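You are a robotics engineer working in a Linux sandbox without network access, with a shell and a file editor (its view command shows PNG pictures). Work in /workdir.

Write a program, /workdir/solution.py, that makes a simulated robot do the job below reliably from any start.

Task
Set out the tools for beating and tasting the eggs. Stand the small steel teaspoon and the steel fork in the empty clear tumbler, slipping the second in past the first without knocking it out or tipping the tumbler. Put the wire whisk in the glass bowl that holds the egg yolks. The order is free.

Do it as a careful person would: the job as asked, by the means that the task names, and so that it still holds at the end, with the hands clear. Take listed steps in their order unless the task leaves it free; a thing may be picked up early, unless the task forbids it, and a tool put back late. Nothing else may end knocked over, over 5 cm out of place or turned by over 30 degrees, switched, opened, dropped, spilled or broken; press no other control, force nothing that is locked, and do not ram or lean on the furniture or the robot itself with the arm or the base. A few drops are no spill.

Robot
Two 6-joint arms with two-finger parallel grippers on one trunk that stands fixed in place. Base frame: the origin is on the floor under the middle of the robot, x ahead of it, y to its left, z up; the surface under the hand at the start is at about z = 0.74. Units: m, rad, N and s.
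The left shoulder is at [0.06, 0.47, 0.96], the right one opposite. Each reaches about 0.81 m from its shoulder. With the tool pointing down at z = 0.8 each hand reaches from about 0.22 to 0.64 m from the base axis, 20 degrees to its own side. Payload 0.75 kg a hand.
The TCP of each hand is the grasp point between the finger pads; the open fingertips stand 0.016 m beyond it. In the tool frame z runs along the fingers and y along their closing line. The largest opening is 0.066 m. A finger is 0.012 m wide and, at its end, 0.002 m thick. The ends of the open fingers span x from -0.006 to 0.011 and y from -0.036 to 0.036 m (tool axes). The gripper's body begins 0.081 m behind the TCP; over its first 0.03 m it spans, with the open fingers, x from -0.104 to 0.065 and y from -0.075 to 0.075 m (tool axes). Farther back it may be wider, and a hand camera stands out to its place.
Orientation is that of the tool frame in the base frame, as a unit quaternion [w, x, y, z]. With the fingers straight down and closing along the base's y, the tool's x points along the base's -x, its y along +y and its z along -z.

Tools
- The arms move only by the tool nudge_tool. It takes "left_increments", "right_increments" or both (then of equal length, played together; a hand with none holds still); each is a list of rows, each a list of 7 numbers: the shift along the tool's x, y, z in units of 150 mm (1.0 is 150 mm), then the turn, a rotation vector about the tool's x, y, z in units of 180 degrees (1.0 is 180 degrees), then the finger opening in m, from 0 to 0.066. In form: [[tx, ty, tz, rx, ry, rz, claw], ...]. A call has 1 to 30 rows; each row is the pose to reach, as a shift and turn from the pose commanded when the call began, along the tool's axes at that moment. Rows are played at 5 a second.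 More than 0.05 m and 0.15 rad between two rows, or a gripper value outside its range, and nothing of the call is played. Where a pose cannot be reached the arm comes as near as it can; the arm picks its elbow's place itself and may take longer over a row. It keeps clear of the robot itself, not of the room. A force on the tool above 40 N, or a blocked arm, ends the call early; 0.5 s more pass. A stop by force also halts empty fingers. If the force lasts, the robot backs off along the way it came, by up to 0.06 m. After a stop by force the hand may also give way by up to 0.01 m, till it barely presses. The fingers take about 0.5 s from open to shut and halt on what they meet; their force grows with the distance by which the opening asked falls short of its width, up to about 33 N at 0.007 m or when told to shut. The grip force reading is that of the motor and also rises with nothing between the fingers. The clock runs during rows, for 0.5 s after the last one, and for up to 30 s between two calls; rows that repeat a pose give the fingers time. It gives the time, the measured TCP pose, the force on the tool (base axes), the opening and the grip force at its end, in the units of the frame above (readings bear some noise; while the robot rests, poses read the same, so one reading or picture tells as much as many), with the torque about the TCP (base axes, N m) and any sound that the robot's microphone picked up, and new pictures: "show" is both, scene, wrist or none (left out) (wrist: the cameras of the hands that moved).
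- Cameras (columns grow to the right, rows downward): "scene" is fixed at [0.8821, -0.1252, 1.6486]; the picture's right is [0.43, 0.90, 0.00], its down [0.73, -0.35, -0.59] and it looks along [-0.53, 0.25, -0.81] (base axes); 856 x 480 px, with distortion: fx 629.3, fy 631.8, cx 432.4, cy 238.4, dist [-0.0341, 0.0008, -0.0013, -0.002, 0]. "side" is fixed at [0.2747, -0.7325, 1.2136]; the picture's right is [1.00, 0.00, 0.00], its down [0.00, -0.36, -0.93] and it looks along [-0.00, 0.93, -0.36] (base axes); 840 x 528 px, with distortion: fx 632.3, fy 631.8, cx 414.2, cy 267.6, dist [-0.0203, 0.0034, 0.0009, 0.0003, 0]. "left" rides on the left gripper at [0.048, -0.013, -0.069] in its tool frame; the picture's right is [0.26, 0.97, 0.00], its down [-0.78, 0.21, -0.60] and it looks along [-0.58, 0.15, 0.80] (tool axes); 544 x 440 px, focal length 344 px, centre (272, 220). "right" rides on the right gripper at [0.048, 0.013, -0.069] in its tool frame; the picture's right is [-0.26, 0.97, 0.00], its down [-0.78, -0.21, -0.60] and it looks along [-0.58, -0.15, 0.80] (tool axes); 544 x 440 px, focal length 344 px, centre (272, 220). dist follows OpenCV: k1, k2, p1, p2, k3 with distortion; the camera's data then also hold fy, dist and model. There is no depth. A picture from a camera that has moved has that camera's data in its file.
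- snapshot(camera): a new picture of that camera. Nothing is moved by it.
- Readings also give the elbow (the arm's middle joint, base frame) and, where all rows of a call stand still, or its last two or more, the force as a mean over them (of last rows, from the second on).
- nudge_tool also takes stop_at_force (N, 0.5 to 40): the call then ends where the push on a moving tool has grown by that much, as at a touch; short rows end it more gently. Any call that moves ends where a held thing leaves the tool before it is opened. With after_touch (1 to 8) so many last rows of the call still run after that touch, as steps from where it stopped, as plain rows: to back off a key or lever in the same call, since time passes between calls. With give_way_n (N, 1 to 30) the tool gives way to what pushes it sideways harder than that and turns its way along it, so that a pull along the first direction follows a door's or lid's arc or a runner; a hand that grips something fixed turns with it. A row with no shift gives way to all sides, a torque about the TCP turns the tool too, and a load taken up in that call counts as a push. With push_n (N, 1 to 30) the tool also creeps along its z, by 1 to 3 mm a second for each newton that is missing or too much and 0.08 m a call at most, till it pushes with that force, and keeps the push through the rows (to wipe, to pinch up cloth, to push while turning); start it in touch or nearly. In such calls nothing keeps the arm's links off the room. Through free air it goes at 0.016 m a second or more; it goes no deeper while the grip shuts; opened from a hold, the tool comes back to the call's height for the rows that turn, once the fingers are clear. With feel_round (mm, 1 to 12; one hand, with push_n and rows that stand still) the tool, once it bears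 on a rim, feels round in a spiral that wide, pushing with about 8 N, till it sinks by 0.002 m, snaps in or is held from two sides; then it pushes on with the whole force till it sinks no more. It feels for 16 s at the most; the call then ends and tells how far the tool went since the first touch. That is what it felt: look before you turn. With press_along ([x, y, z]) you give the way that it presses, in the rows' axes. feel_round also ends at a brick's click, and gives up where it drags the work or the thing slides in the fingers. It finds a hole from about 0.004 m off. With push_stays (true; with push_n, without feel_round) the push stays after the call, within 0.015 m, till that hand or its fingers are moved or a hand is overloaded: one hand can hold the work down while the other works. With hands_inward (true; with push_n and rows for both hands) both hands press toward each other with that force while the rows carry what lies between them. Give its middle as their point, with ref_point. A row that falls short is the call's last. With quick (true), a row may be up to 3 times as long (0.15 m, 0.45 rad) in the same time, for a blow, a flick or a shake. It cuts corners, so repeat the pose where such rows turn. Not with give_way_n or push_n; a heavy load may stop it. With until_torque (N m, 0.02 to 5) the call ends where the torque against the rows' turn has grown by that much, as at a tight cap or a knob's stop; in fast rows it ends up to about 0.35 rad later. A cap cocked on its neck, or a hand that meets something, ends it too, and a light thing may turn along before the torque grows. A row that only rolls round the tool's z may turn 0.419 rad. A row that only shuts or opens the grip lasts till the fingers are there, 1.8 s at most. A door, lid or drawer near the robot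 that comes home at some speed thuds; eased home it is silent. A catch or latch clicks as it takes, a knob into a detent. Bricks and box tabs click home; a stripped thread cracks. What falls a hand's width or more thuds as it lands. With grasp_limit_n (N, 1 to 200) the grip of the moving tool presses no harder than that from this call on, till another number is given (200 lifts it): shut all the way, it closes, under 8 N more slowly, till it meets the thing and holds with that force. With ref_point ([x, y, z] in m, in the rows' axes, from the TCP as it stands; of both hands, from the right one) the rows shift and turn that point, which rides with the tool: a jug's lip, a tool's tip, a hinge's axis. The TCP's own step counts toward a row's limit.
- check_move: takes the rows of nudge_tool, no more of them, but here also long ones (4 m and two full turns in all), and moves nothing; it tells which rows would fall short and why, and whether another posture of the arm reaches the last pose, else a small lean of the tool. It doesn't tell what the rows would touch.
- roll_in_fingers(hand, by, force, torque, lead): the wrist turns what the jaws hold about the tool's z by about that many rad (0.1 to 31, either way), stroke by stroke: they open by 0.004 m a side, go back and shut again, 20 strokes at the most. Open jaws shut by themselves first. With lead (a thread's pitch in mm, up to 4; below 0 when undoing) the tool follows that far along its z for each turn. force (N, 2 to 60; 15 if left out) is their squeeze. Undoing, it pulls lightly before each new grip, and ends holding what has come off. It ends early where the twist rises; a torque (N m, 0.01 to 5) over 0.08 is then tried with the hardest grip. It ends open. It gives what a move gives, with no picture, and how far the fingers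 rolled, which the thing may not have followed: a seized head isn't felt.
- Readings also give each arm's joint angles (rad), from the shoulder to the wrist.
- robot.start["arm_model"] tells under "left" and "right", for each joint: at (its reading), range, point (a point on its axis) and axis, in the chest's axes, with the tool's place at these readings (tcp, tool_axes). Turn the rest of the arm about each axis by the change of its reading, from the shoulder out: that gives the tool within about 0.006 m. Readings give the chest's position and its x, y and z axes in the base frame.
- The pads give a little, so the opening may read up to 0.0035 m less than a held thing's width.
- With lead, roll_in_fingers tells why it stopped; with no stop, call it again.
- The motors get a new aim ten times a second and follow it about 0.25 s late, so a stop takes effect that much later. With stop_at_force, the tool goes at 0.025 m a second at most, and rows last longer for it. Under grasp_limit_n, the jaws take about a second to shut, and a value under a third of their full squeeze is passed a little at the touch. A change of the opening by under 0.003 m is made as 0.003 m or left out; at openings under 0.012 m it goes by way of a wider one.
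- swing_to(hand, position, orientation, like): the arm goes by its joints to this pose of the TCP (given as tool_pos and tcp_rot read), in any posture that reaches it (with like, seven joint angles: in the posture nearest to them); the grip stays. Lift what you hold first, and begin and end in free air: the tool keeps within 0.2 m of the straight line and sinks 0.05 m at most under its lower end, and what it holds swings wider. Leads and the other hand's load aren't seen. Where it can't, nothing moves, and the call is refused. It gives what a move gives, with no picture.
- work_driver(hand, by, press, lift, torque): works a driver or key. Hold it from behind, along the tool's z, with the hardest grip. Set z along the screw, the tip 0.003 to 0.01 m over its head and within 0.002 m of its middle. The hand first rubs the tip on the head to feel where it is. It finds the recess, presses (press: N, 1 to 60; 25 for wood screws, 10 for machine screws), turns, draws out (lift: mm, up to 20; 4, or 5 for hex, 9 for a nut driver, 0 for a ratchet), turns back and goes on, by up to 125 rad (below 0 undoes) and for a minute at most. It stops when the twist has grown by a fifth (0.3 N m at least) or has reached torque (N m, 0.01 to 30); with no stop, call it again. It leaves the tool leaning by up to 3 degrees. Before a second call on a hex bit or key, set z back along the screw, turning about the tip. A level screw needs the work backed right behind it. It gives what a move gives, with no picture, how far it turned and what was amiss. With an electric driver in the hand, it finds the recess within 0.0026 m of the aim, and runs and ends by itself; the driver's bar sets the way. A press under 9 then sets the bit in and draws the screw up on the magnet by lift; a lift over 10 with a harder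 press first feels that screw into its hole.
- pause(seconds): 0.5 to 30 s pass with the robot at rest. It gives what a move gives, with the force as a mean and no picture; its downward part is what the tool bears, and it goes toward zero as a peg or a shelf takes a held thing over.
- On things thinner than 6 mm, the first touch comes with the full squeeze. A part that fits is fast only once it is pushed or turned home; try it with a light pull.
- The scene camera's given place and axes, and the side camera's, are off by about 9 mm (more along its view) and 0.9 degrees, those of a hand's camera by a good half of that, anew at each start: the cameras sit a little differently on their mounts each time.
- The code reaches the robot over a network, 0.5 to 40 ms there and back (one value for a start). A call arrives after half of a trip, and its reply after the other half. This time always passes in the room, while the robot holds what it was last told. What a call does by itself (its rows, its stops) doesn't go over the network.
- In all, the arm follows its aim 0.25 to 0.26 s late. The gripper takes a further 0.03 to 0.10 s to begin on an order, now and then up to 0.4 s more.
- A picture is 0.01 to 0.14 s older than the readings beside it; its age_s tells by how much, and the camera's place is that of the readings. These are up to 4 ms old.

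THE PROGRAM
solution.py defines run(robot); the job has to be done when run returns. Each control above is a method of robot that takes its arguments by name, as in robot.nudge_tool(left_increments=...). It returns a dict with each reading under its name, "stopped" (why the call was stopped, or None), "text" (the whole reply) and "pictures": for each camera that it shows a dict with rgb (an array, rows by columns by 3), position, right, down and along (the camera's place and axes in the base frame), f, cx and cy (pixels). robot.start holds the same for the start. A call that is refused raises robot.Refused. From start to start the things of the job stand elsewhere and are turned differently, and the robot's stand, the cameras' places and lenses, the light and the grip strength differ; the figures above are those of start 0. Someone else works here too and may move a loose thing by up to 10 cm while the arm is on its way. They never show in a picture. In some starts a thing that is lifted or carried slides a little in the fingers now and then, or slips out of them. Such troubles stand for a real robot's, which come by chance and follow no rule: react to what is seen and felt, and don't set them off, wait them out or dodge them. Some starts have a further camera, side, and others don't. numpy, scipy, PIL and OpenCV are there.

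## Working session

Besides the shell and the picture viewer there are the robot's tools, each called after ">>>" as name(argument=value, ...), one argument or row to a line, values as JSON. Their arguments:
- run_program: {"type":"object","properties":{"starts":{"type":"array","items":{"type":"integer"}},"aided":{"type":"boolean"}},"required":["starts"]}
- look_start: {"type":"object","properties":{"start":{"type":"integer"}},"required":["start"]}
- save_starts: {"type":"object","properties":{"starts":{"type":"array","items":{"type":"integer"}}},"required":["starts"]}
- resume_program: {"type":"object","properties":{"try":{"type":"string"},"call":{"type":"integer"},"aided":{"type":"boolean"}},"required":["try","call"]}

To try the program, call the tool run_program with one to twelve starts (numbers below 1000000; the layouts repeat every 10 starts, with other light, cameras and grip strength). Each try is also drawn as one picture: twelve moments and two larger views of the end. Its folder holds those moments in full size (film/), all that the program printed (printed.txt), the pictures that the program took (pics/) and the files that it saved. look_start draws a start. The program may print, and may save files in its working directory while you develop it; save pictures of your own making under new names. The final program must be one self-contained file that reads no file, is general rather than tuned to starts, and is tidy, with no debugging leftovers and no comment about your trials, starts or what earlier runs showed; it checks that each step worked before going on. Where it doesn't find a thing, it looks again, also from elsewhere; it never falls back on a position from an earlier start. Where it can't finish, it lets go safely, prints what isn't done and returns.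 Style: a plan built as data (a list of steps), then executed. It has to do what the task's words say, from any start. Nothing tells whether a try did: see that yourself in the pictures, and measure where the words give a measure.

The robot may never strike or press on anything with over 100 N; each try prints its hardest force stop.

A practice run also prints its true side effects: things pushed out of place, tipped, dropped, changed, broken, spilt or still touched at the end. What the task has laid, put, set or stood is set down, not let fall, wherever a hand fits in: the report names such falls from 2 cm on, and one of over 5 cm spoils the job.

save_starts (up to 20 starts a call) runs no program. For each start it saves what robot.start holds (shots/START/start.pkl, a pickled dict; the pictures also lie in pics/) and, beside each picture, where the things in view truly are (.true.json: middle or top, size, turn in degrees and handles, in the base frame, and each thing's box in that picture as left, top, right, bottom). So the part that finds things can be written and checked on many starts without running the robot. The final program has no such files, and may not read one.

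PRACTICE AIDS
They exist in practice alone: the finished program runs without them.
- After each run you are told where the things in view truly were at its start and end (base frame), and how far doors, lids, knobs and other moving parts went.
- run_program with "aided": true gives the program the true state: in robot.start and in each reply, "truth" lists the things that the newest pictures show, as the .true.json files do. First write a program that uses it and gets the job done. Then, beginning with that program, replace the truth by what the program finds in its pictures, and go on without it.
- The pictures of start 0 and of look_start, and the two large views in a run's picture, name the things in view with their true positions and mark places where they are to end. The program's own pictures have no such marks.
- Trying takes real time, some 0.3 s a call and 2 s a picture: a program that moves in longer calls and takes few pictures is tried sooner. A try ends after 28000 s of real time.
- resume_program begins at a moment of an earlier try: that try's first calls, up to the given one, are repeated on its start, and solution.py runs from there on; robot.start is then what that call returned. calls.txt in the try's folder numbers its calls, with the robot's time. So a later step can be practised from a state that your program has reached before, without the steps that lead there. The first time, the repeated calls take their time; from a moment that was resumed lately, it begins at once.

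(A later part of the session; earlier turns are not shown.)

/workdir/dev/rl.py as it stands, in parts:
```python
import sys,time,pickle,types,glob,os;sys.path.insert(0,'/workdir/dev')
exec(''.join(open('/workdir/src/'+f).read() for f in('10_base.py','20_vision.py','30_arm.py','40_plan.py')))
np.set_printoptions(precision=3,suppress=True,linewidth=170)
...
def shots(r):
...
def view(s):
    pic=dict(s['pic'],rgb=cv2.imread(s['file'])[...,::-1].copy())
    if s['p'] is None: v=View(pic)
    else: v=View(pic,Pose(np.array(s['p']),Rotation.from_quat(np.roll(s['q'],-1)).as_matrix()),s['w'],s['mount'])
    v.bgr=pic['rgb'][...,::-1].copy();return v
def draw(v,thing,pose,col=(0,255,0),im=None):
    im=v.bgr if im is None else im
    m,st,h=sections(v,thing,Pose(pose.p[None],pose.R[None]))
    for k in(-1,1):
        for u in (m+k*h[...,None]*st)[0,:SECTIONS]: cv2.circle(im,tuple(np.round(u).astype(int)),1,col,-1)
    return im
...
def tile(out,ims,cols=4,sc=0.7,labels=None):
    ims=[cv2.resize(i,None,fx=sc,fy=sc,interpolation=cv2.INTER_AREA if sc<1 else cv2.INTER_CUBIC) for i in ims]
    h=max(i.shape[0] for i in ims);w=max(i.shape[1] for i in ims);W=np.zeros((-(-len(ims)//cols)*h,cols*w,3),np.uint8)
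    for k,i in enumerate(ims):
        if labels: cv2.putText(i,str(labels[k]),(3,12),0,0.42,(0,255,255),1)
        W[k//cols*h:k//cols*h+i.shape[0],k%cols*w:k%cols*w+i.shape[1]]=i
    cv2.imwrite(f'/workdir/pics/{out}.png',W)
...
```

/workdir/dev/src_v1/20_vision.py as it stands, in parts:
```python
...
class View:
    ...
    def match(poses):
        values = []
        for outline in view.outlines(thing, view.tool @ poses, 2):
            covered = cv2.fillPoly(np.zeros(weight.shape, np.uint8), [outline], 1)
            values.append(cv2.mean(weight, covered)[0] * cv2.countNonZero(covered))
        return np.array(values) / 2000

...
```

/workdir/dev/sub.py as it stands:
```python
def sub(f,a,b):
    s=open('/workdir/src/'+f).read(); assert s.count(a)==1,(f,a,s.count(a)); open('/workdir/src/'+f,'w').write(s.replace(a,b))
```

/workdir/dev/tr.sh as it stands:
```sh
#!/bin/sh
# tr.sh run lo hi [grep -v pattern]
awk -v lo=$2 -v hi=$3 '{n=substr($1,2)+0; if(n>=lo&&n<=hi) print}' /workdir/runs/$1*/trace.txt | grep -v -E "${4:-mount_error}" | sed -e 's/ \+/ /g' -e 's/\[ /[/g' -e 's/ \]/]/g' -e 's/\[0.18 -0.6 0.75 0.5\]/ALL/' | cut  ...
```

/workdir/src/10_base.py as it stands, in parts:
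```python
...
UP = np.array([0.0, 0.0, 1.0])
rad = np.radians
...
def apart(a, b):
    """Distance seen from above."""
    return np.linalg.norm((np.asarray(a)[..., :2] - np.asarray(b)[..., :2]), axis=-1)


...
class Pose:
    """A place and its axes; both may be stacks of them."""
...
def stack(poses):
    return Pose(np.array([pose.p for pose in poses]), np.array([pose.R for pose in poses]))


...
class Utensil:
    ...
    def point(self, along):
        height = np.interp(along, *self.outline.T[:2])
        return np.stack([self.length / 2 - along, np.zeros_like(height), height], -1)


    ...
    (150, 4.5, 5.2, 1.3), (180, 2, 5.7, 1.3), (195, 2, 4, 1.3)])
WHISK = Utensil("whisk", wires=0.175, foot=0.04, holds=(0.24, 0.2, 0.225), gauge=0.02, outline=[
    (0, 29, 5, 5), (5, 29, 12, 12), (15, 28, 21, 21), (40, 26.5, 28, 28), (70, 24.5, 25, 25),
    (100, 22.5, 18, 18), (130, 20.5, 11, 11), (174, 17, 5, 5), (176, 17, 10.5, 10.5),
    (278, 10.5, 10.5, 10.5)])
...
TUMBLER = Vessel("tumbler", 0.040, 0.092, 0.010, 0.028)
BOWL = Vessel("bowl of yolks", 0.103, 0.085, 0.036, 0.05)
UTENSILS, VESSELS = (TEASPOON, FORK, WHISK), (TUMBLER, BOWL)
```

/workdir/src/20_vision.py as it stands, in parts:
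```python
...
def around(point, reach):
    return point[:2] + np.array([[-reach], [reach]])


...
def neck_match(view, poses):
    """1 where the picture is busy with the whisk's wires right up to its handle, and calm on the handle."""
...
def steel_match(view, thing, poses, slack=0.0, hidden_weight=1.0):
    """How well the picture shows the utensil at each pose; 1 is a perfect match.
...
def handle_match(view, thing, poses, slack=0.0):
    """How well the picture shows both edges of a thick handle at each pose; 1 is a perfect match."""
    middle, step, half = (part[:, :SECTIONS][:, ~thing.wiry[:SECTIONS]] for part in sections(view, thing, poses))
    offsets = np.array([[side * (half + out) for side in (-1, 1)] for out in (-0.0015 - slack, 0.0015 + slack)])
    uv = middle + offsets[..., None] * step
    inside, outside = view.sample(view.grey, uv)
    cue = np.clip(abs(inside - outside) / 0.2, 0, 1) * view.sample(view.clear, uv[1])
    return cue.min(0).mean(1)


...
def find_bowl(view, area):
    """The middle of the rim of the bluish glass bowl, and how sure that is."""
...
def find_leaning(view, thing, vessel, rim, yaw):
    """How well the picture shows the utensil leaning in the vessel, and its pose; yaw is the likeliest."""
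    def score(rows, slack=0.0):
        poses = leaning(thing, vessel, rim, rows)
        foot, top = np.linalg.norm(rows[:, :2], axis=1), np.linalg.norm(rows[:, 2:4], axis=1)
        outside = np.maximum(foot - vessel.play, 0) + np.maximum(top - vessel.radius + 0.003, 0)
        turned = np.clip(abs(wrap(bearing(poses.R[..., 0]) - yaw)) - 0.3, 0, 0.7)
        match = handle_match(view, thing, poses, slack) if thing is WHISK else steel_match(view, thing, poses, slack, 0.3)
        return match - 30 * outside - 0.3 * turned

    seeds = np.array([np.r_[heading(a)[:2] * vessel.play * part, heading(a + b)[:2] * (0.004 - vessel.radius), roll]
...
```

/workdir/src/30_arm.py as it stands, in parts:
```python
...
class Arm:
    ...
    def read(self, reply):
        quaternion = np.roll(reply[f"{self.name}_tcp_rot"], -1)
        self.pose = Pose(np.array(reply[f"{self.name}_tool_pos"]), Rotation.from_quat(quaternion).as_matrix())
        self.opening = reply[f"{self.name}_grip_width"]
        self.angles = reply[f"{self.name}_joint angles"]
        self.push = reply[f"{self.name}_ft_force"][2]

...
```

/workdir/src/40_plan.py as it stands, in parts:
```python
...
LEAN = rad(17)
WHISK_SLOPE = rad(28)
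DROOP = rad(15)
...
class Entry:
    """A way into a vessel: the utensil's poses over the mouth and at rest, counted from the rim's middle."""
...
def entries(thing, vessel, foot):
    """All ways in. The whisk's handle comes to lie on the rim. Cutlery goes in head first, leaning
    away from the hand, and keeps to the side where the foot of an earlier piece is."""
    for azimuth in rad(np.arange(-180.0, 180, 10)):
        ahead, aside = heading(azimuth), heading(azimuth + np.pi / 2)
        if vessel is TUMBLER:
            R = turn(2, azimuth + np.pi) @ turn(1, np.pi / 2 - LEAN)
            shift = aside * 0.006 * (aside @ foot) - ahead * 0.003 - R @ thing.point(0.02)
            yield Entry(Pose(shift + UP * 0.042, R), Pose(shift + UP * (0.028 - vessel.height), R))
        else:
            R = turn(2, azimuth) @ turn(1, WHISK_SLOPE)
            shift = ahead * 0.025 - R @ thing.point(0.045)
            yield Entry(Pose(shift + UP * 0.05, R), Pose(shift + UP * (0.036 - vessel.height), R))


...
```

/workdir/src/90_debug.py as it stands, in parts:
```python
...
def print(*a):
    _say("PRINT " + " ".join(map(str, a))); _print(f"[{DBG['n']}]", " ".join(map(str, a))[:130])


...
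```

```bash
cd /workdir; export OMP_NUM_THREADS=1; python3 - <<'E'
exec(open('/workdir/dev/sub.py').read())
sub('10_base.py','wires=0.175,','wires=0.169,')
sub('10_base.py','(174, 17, 5, 5), (176, 17, 10.5, 10.5),','(168, 17.5, 5, 5), (171, 17, 10.5, 10.5),')
sub('40_plan.py','WHISK_SLOPE = rad(28)','WHISK_SLOPE = rad(25)')
sub('40_plan.py','''            shift = ahead * 0.025 - R @ thing.point(0.045)
            yield Entry(Pose(shift + UP * 0.05, R), Pose(shift + UP * (0.036 - vessel.height), R))''','''            shift = ahead * 0.05 - R @ thing.point(0.045)
            yield Entry(Pose(shift + UP * 0.06, R), Pose(shift + UP * (0.046 - vessel.height), R))''')
sub('40_plan.py','''    """All ways in. The whisk's handle comes to lie on the rim. Cutlery goes in head first, leaning
    away from the hand, and keeps to the side where the foot of an earlier piece is."""''','''    """All ways in. The whisk reaches to the far wall, lest its heavy handle tip it out over the rim.

    Cutlery goes in head first, leaning away from the hand, on the side of an earlier piece's foot.
    """''')
sub('20_vision.py','''    """How well the picture shows both edges of a thick handle at each pose; 1 is a perfect match."""''','''    """How well the picture shows the neck and both edges of a thick handle at each pose; 1 is a perfect match."""''')
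sub('20_vision.py',"    return cue.min(0).mean(1)\n","    return 0.55 * cue.min(0).mean(1) + 0.55 * neck_match(view, poses)\n")
sub('10_base.py','0.085, 0.036, 0.05)','0.085, 0.036, 0.06)')
E
python3 dev/e3.py w $(cat dev/runs.txt) 2>&1 | tail -6
cat > dev/e4.py <<'E'
exec(open('/workdir/dev/rl.py').read())
ims=[];lab=[]
for r in sys.argv[1:]:
    S=shots(r);k=0
    for s in S:
        if s['p'] is None or s['w']<0.06 or 'whisk' not in s['truth'] or 'glass bowl' not in s['truth']: continue
        w,b=(np.array(s['truth'][q]['centre']) for q in('whisk','glass bowl'))
        if apart(w,b)>0.3 and s['stack'][-1:]!=['sight']: continue
        v=view(s);rim,sc=find_bowl(v,around(b,0.06))
        if sc<0.55 or k>=5: continue
        k+=1;sc2,P=find_leaning(v,WHISK,BOWL,rim,0.0);inside=apart(w,b)<0.07
        print(r[-6:],s['n'],s['stack'][-1][:4],'IN ' if inside else 'out',f'{apart(w,b):.2f} {sc2:.2f} neck {neck_match(v,stack([P]))[0]:.2f} d {apart(P.p,rim):.3f}')
        if inside or sc2>0.5: ims.append(draw(v,WHISK,P));lab.append(f"{r[-6:]} {s['n']} {inside} {sc2:.2f}")
tile('m1',ims,cols=5,sc=0.58,labels=lab)
E
python3 dev/e4.py $(cat dev/runs.txt)
```

```text
whisk 17 mean [0.7 2.4 3.6 4.8] sd [8.7 7.2 5.5 6.4] min score [0.77 0.73 0.77 0.77]
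   last 2/175:6 2/209:5 3/144:9 3/177:-8 5/199:6 5/234:-5 4/136:9 4/170:8 4/224:2 6/135:8 6/169:-6 7/104:13 7/159:12 8/80:0 8/118:15 9/210:7 9/248:1
start2 46 sigh out 0.67 0.65 neck 0.70 d 0.040
start2 206 sigh out 0.54 0.56 neck 0.69 d 0.075
start2 244 rele IN  0.06 0.76 neck 0.68 d 0.062
start3 66 sigh out 0.64 0.60 neck 0.64 d 0.106
start3 174 sigh out 0.54 0.49 neck 0.70 d 0.066
start3 212 rele IN  0.05 0.73 neck 0.47 d 0.045
start3 217 pick IN  0.05 0.33 neck 0.59 d 0.089
start5 231 sigh out 0.49 0.54 neck 0.70 d 0.075
start5 265 rele IN  0.05 0.90 neck 0.74 d 0.062
start4 97 sigh out 0.64 0.58 neck 0.64 d 0.032
start4 167 sigh out 0.53 0.52 neck 0.72 d 0.069
start4 205 rele out 0.24 0.48 neck 0.53 d 0.123
start4 208 look out 0.24 0.37 neck 0.63 d 0.043
start4 210 look out 0.24 0.55 neck 0.67 d 0.078
start6 47 sigh out 0.54 0.55 neck 0.59 d 0.054
start6 96 sigh out 0.54 0.43 neck 0.53 d 0.059
start6 166 sigh out 0.49 0.49 neck 0.74 d 0.074
start6 199 rele IN  0.05 0.81 neck 0.62 d 0.050
start7 138 sigh out 0.36 0.49 neck 0.76 d 0.069
start7 156 sigh out 0.36 0.51 neck 0.64 d 0.065
start7 192 rele out 0.22 0.58 neck 0.91 d 0.119
start8 13 sigh out 0.63 0.61 neck 0.87 d 0.075
start8 115 sigh out 0.52 0.56 neck 0.71 d 0.064
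start8 155 rele out 0.16 0.66 neck 0.71 d 0.071
start8 172 look out 0.16 0.49 neck 0.26 d 0.086
start8 186 look out 0.16 0.72 neck 0.44 d 0.076
start9 40 sigh out 0.65 0.51 neck 0.68 d 0.056
start9 84 sigh out 0.65 0.54 neck 0.67 d 0.072
start9 170 sigh out 0.65 0.43 neck 0.64 d 0.053
start9 245 sigh out 0.30 0.49 neck 0.71 d 0.085
start9 286 rele out 0.14 0.50 neck 0.84 d 0.092
```

View /workdir/pics/m1.png

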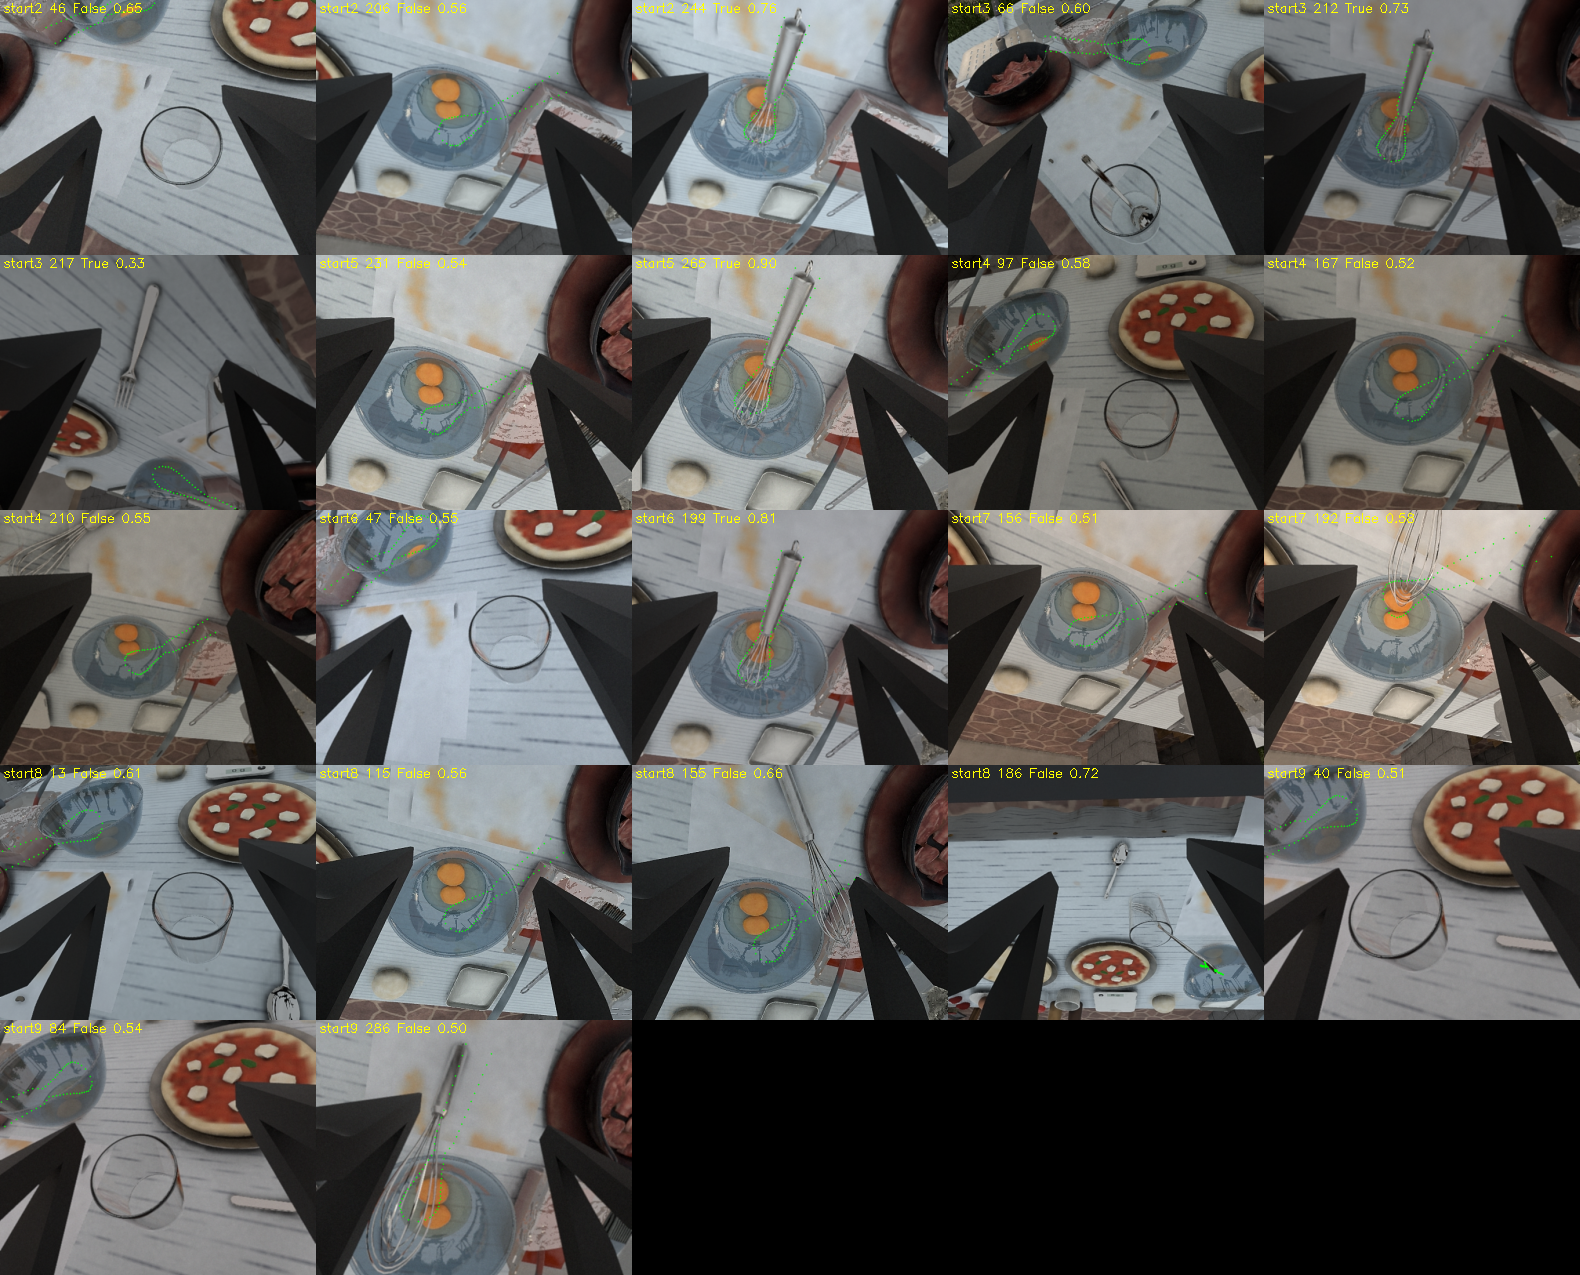

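```bash
cd /workdir; python3 - <<'E'
exec(open('/workdir/dev/sub.py').read())
sub('20_vision.py',"""        match = handle_match(view, thing, poses, slack) if thing is WHISK else steel_match(view, thing, poses, slack, 0.3)
        return match - 30 * outside - 0.3 * turned
""","""        if thing is WHISK:
            return handle_match(view, thing, poses, slack) - 30 * outside - turned
        return steel_match(view, thing, poses, slack, 0.3) - 30 * outside - 0.3 * turned
""")
E
python3 dev/e4.py $(cat dev/runs.txt) | awk '$4=="IN"||$6>0.5'; dev/tr.sh 018_start8 9 40 'travel|mount|find_vessel.*ALL|steer' | cut -c1-210; echo ...; dev/tr.sh 018_start8 156 187 'travel|mount|find_vessel.*ALL|steer|look_at\(|survey|attempt|find_leaning' | cut -c1-210
```

```text
start2 46 sigh out 0.67 0.65 neck 0.70 d 0.040
start2 206 sigh out 0.54 0.52 neck 0.68 d 0.076
start2 244 rele IN  0.06 0.75 neck 0.62 d 0.055
start3 66 sigh out 0.64 0.60 neck 0.64 d 0.106
start3 212 rele IN  0.05 0.73 neck 0.47 d 0.045
start3 217 pick IN  0.05 0.33 neck 0.59 d 0.088
start5 231 sigh out 0.49 0.53 neck 0.73 d 0.058
start5 265 rele IN  0.05 0.90 neck 0.74 d 0.062
start4 97 sigh out 0.64 0.58 neck 0.64 d 0.032
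start4 167 sigh out 0.53 0.53 neck 0.69 d 0.068
start4 210 look out 0.24 0.56 neck 0.67 d 0.079
start6 47 sigh out 0.54 0.55 neck 0.59 d 0.054
start6 199 rele IN  0.05 0.81 neck 0.62 d 0.050
start7 156 sigh out 0.36 0.52 neck 0.64 d 0.070
start7 192 rele out 0.22 0.57 neck 0.90 d 0.112
start8 13 sigh out 0.63 0.62 neck 0.87 d 0.072
start8 115 sigh out 0.52 0.56 neck 0.71 d 0.066
start8 155 rele out 0.16 0.66 neck 0.71 d 0.072
start9 40 sigh out 0.65 0.51 neck 0.68 d 0.055
start9 84 sigh out 0.65 0.54 neck 0.67 d 0.060
[13 32s] find_vessel(tumbler, [0.35 -0.029 0.47 0.091]) -> ([0.421 0.027 0.812], 1.000) [0.0s]
[13 32s] best_entry -> (-1.062, E(az-170))
[13 32s] PRINT teaspoon: the way into the tumbler is not as expected
[13 32s] attempt(teaspoon, tumbler)
[13 32s] survey()
[14 32s] find_vessel(tumbler, ALL) -> ([0.422 0.036 0.837], 0.979) [0.4s]
[14 32s] look_at(<[0.418 0.04 0.832] yaw90 sl0>)
[16 38s] find_vessel(tumbler, ALL) -> ([0.417 0.066 0.853], 1.000) [0.2s]
[16 38s] identify((teaspoon, fork, whisk), ALL) -> {teaspoon:(0.897, <[0.384 -0.021 0.747] yaw163 sl0>), fork:(0.980, <[0.421 -0.098 0.744] yaw-5 sl0>)} [2.3s]
[16 38s] look_at -> {tumbler:(1.000, <[0.417 0.091 0.832] yaw90 sl0>), teaspoon:(0.897, <[0.384 -0.021 0.747] yaw163 sl0>), fork:(0.980, <[0.421 -0.098 0.744] yaw-5 sl0>)}
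[16 38s] direct(teaspoon, tumbler, <[0.384 -0.021 0.74] yaw163 sl0>) -> (-0.117, G(right teaspoon s=0.113 a=2 r=0 k=0)) [0.2s]
[16 38s] stopover(teaspoon, tumbler, ((0.892, G(right teaspoon s=0.068 a=12 r=-12 k=0)),) -> (0.923, G(right teaspoon s=0.068 a=12 r=-12 k=0), <[0.38 0. 0.74] yaw135 sl0>) [3.3s]
[16 38s] direct(teaspoon, tumbler, <[0.38 0. 0.74] yaw135 sl0>) -> (0.923, G(right teaspoon s=0.113 a=12 r=0 k=0)) [0.2s]
[16 38s] pick(G(right teaspoon s=0.068 a=12 r=-12 k=0))
[18 48s] identify((teaspoon, fork, whisk), [0.214 -0.191 0.554 0.149]) -> {teaspoon:(0.807, <[0.389 -0.045 0.75] yaw165 sl0>)} [2.5s]
[20 52s] refit(teaspoon, <[0.389 -0.045 0.75] yaw165 sl0>) -> (0.981, <[0.393 -0.047 0.749] yaw163 sl2>) [0.1s]
[21 54s] TRUE teaspoon [0.34, -0.015, 0.747] yaw 167.0 tilt 18
[22 55s] refit(teaspoon, <[0.393 -0.047 0.749] yaw163 sl2>) -> (0.557, <[0.383 -0.031 0.756] yaw158 sl1>) [0.1s]
[22 55s] PRINT teaspoon: the teaspoon is no longer there
[22 55s] attempt(teaspoon, tumbler)
[23 56s] survey()
[24 56s] find_vessel(tumbler, ALL) -> ([0.422 0.036 0.837], 0.979) [0.5s]
[24 56s] look_at(<[0.418 0.04 0.832] yaw90 sl0>)
[26 61s] find_vessel(tumbler, ALL) -> ([0.691 0.344 0.85], 0.354) [0.2s]
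[26 61s] identify((teaspoon, fork, whisk), ALL) -> {teaspoon:(0.836, <[0.34 0.038 0.742] yaw157 sl0>), fork:(0.826, <[0.436 -0.097 0.747] yaw-7 sl0>)} [2.2s]
[26 61s] look_at -> {teaspoon:(0.836, <[0.34 0.038 0.742] yaw157 sl0>), fork:(0.826, <[0.436 -0.097 0.747] yaw-7 sl0>)}
[26 61s] look_at(<[0.389 -0.045 0.74] yaw165 sl0>)
[28 67s] find_vessel(tumbler, ALL) -> ([0.704 -0.248 0.808], 0.750) [0.1s]
[28 67s] identify((teaspoon, fork, whisk), ALL) -> {teaspoon:(0.900, <[0.32 -0.021 0.738] yaw161 sl0>), fork:(0.887, <[0.398 -0.124 0.737] yaw-2 sl0>)} [2.6s]
[28 67s] look_at -> {tumbler:(0.750, <[0.655 -0.223 0.832] yaw90 sl0>), teaspoon:(0.900, <[0.32 -0.021 0.738] yaw161 sl0>), fork:(0.887, <[0.398 -0.124 0.737] yaw-2 sl0>)}
[28 67s] look_at(<[0.36 -0.04 0.74] yaw90 sl0>)
[30 74s] find_vessel(tumbler, ALL) -> ([0.426 0.058 0.846], 0.979) [0.1s]
[30 74s] identify((teaspoon, fork, whisk), ALL) -> {teaspoon:(0.867, <[0.343 0.019 0.737] yaw157 sl0>), fork:(0.825, <[0.429 -0.107 0.74] yaw-7 sl0>)} [2.2s]
[30 74s] look_at -> {tumbler:(0.979, <[0.431 0.08 0.832] yaw90 sl0>), teaspoon:(0.867, <[0.343 0.019 0.737] yaw157 sl0>), fork:(0.825, <[0.429 -0.107 0.74] yaw-7 sl0>)}
[30 74s] direct(teaspoon, tumbler, <[0.32 -0.021 0.74] yaw161 sl0>) -> (0.811, G(right teaspoon s=0.113 a=2 r=0 k=10)) [0.2s]
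[30 74s] sight(G(right teaspoon s=0.113 a=2 r=0 k=10), tumbler)
[30 74s] best_entry -> (0.867, E(az-90))
[34 86s] find_vessel(tumbler, [0.371 0.02 0.491 0.14]) -> ([0.433 0.043 0.839], 1.000) [0.0s]
[34 86s] pick(G(right teaspoon s=0.113 a=2 r=0 k=10))
[37 96s] identify((teaspoon, fork, whisk), [0.15 -0.191 0.49 0.149]) -> {teaspoon:(0.868, <[0.332 -0.006 0.745] yaw160 sl0>)} [2.1s]
[37 96s] PRINT teaspoon: the teaspoon does not lie as expected
[37 96s] attempt(fork, tumbler)
[37 96s] survey()
[38 96s] find_vessel(tumbler, ALL) -> ([0.425 0.032 0.841], 0.875) [0.4s]
[38 96s] look_at(<[0.418 0.04 0.832] yaw90 sl0>)
[40 102s] find_vessel(tumbler, ALL) -> ([0.417 0.067 0.853], 1.000) [0.2s]
[40 102s] identify((teaspoon, fork, whisk), ALL) -> {teaspoon:(0.830, <[0.329 0.026 0.742] yaw160 sl0>), fork:(0.990, <[0.422 -0.099 0.747] yaw-5 sl0>)} [2.0s]
[40 102s] look_at -> {tumbler:(1.000, <[0.417 0.092 0.832] yaw90 sl0>), teaspoon:(0.830, <[0.329 0.026 0.742] yaw160 sl0>), fork:(0.990, <[0.422 -0.099 0.747] yaw-5 sl0>)}
[40 102s] look_at(<[0.332 -0.006 0.74] yaw160 sl0>)
...
[159 274s] identify((teaspoon), [0.144 -0.198 0.484 0.142]) -> {teaspoon:(0.741, <[0.332 -0.005 0.739] yaw158 sl0>)} [0.6s]
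[159 274s] PRINT teaspoon: the teaspoon does not lie as expected
[160 274s] find_vessel(tumbler, ALL) -> ([0.422 0.035 0.837], 1.000) [0.3s]
[162 279s] find_vessel(tumbler, ALL) -> ([0.463 0.488 0.829], 0.188) [0.1s]
[162 279s] identify((teaspoon), ALL) -> {teaspoon:(0.694, <[0.337 0.071 0.735] yaw161 sl0>)} [0.5s]
[162 279s] look_at -> {teaspoon:(0.694, <[0.337 0.071 0.735] yaw161 sl0>)}
[165 288s] find_vessel(tumbler, ALL) -> ([0.409 0.035 0.831], 1.000) [0.1s]
[165 288s] identify((teaspoon), ALL) -> {teaspoon:(0.903, <[0.332 -0.036 0.743] yaw164 sl0>)} [0.5s]
[165 288s] look_at -> {tumbler:(1.000, <[0.408 0.035 0.832] yaw90 sl0>), teaspoon:(0.903, <[0.332 -0.036 0.743] yaw164 sl0>)}
[165 288s] direct(teaspoon, tumbler, <[0.332 -0.036 0.74] yaw164 sl0>) -> (-0.156, G(right teaspoon s=0.113 a=32 r=0 k=-10)) [0.1s]
[165 288s] stopover(teaspoon, tumbler, ((0.389, G(right teaspoon s=0.068 a=0 r=-22 k=0)), ) -> (0.589, G(right teaspoon s=0.068 a=0 r=-22 k=0), <[0.355 -0.075 0.74] yaw135 sl0>) [3.6s]
[165 288s] direct(teaspoon, tumbler, <[0.355 -0.075 0.74] yaw135 sl0>) -> (0.945, G(right teaspoon s=0.113 a=22 r=0 k=0)) [0.1s]
[165 288s] pick(G(right teaspoon s=0.068 a=0 r=-22 k=0))
[169 304s] identify((teaspoon), [0.162 -0.206 0.502 0.134]) -> {teaspoon:(0.842, <[0.336 -0.009 0.745] yaw158 sl0>)} [0.8s]
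[169 304s] PRINT teaspoon: the teaspoon does not lie as expected
[170 304s] find_vessel(tumbler, ALL) -> ([0.422 0.035 0.837], 0.958) [0.4s]
[172 309s] find_vessel(tumbler, ALL) -> ([0.416 0.062 0.846], 1.000) [0.2s]
[172 309s] identify((teaspoon), ALL) -> {teaspoon:(0.840, <[0.329 0.023 0.733] yaw158 sl0>)} [0.8s]
[172 309s] look_at -> {tumbler:(1.000, <[0.42 0.077 0.832] yaw90 sl0>), teaspoon:(0.840, <[0.329 0.023 0.733] yaw158 sl0>)}
[174 314s] identify((teaspoon), ALL) -> {teaspoon:(0.876, <[0.317 -0.027 0.734] yaw161 sl0>)} [0.8s]
[174 314s] look_at -> {teaspoon:(0.876, <[0.317 -0.027 0.734] yaw161 sl0>)}
[174 314s] PRINT teaspoon: no arm finds a way into the tumbler
[175 314s] find_vessel(tumbler, ALL) -> ([0.422 0.035 0.837], 0.958) [0.4s]
[177 320s] find_vessel(tumbler, ALL) -> ([0.475 0.54 0.817], 0.521) [0.2s]
[177 320s] identify((teaspoon), ALL) -> {teaspoon:(0.789, <[0.332 0.046 0.737] yaw158 sl0>)} [0.7s]
[177 320s] look_at -> {teaspoon:(0.789, <[0.332 0.046 0.737] yaw158 sl0>)}
[179 323s] find_vessel(tumbler, ALL) -> ([0.315 0.379 0.819], 0.438) [0.1s]
[179 323s] identify((teaspoon), ALL) -> {teaspoon:(0.911, <[0.322 0.021 0.739] yaw160 sl0>)} [0.8s]
[179 323s] look_at -> {teaspoon:(0.911, <[0.322 0.021 0.739] yaw160 sl0>)}
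[181 326s] find_vessel(tumbler, ALL) -> ([0.417 0.059 0.839], 1.000) [0.1s]
[181 326s] identify((teaspoon), ALL) -> {teaspoon:(0.883, <[0.332 0.008 0.739] yaw159 sl0>)} [0.8s]
[181 326s] look_at -> {tumbler:(1.000, <[0.419 0.066 0.832] yaw90 sl0>), teaspoon:(0.883, <[0.332 0.008 0.739] yaw159 sl0>)}
[181 326s] PRINT teaspoon: no arm finds a way into the tumbler
[182 326s] find_vessel(tumbler, ALL) -> ([0.422 0.035 0.837], 0.979) [0.4s]
[184 330s] find_vessel(tumbler, ALL) -> ([0.417 0.067 0.852], 0.979) [0.2s]
[184 330s] identify((teaspoon), ALL) -> {teaspoon:(0.821, <[0.324 0.031 0.738] yaw158 sl0>)} [0.8s]
[184 330s] look_at -> {tumbler:(0.979, <[0.418 0.091 0.832] yaw90 sl0>), teaspoon:(0.821, <[0.324 0.031 0.738] yaw158 sl0>)}
[186 336s] identify((teaspoon), ALL) -> {teaspoon:(0.859, <[0.318 -0.028 0.734] yaw160 sl0>)} [0.8s]
[186 336s] look_at -> {teaspoon:(0.859, <[0.318 -0.028 0.734] yaw160 sl0>)}
[186 336s] PRINT teaspoon: no arm finds a way into the tumbler
[187 341s] PRINT Not done: the teaspoon was not seen in the tumbler.
```

```bash
cd /workdir; ls; wc -l src/*; cat build.sh; cat src/10_base*
```

```text
__pycache__
build.sh
data
dev
pics
runs
shots
show_truth.py
solution.py
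src
start0
  136 src/10_base.py
  433 src/20_vision.py
  166 src/30_arm.py
  268 src/40_plan.py
  341 src/50_job.py
  121 src/90_debug.py
 1465 total
#!/bin/sh
cd /workdir
cat src/10_base.py src/20_vision.py src/30_arm.py src/40_plan.py src/50_job.py > solution.py
[ "$1" = final ] || cat src/90_debug.py >> solution.py
python3 -m py_compile solution.py && wc -l solution.py
"""Stand the teaspoon and the fork in the tumbler, and put the whisk in the bowl of yolks."""
from collections import Counter
from contextlib import suppress
from dataclasses import dataclass, replace
from itertools import combinations, product, takewhile

import cv2
import numpy as np
from scipy.spatial.transform import Rotation

# ---------------------------------------------------------------- geometry

TABLE = 0.74
UP = np.array([0.0, 0.0, 1.0])
rad = np.radians


def unit(v):
    return v / np.maximum(np.linalg.norm(v, axis=-1, keepdims=True), 1e-9)


def heading(angle):
    return np.stack([np.cos(angle), np.sin(angle), np.zeros_like(angle)], -1)


def bearing(v):
    return np.arctan2(v[..., 1], v[..., 0])


def wrap(angle):
    return (angle + np.pi) % (2 * np.pi) - np.pi


def apart(a, b):
    """Distance seen from above."""
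    return np.linalg.norm((np.asarray(a)[..., :2] - np.asarray(b)[..., :2]), axis=-1)


def turn(axis, angle):
    """Rotation matrices about x (0), y (1) or z (2)."""
    i, j = (axis + 1) % 3, (axis + 2) % 3
    R = np.zeros(np.shape(angle) + (3, 3))
    R[..., axis, axis] = 1
    R[..., i, i] = R[..., j, j] = np.cos(angle)
    R[..., j, i] = np.sin(angle)
    R[..., i, j] = -R[..., j, i]
    return R


@dataclass
class Pose:
    """A place and its axes; both may be stacks of them."""
    p: np.ndarray
    R: np.ndarray

    def __matmul__(self, other):
        return Pose(self.p + (self.R @ other.p[..., None])[..., 0], self.R @ other.R)

    def __add__(self, shift):
        return Pose(self.p + shift, self.R)

    def inverse(self):
        Rt = self.R.swapaxes(-1, -2)
        return Pose(-(Rt @ self.p[..., None])[..., 0], Rt)

    def place(self, points):
        return self.p[..., None, :] + points @ self.R.swapaxes(-1, -2)

    def angle_to(self, other):
        return np.arccos(np.clip(((self.R * other.R).sum((-1, -2)) - 1) / 2, -1, 1))


def stack(poses):
    return Pose(np.array([pose.p for pose in poses]), np.array([pose.R for pose in poses]))


# ---------------------------------------------------------------- the things of the job

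SECTIONS = 32


class Utensil:
    """A steel tool. Its frame lies on the table under its middle, with x toward its head.

    The outline gives, in mm: distance from the tip, height, half width, half thickness.
    Counted from the tip, it is made of wires up to `wires` and stands on `foot` in a vessel.
    Of `holds`, the first is the place to hold it by for putting it into a vessel; the others
    are for just moving it. `gauge` is its width there.
    """

    def __init__(self, name, wires, foot, holds, gauge, outline):
        self.name, self.wires, self.foot, self.holds, self.gauge = name, wires, foot, holds, gauge
        self.outline = np.array(outline) / 1000
        self.length = self.outline[-1, 0]
        along = np.linspace(0.002, self.length - 0.002, SECTIONS)
        self.along = np.r_[along, -0.003, -0.008, self.length + 0.003, self.length + 0.008]
        inside = np.clip(self.along, 0.002, self.length - 0.002)
        self.spine = self.point(self.along)
        self.wide, self.thick = (np.interp(inside, *self.outline.T[[0, k]]) for k in (2, 3))
        self.wiry = self.along < wires

    def point(self, along):
        height = np.interp(along, *self.outline.T[:2])
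        return np.stack([self.length / 2 - along, np.zeros_like(height), height], -1)


TEASPOON = Utensil("teaspoon", wires=-1, foot=0.002, holds=(0.113, 0.085, 0.068), gauge=0.008, outline=[
    (0, 9, 2, 1), (4, 9, 8, 2), (11, 8, 12.5, 4), (22, 7, 14.5, 6), (33, 9, 12.5, 5),
    (40, 11, 8, 3), (46, 13, 2.5, 1), (55, 12.5, 2, 1), (100, 5, 4, 1), (115, 2.7, 4.5, 1),
    (135, 1.5, 4.3, 1), (140, 1.5, 2, 1)])
FORK = Utensil("fork", wires=0.046, foot=0.002, holds=(0.159, 0.125, 0.105), gauge=0.009, outline=[
    (0, 21, 11, 1), (20, 7, 12, 1), (38, 1.5, 12.5, 1), (48, 2, 12.5, 1), (60, 5, 11, 1),
    (70, 9, 7, 1), (83, 12.5, 3, 1.3), (95, 12, 3, 1.3), (125, 7.5, 4.3, 1.3),
    (150, 4.5, 5.2, 1.3), (180, 2, 5.7, 1.3), (195, 2, 4, 1.3)])
WHISK = Utensil("whisk", wires=0.169, foot=0.04, holds=(0.24, 0.2, 0.225), gauge=0.02, outline=[
    (0, 29, 5, 5), (5, 29, 12, 12), (15, 28, 21, 21), (40, 26.5, 28, 28), (70, 24.5, 25, 25),
    (100, 22.5, 18, 18), (130, 20.5, 11, 11), (168, 17.5, 5, 5), (171, 17, 10.5, 10.5),
    (278, 10.5, 10.5, 10.5)])


@dataclass(frozen=True)
class Vessel:
    """A round vessel; its place is the middle of its rim.

    A utensil's foot rests `floor` over the table in it, and at most `play` from the middle.
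    """
    name: str
    radius: float
    height: float
    floor: float
    play: float


TUMBLER = Vessel("tumbler", 0.040, 0.092, 0.010, 0.028)
BOWL = Vessel("bowl of yolks", 0.103, 0.085, 0.036, 0.06)
UTENSILS, VESSELS = (TEASPOON, FORK, WHISK), (TUMBLER, BOWL)
```

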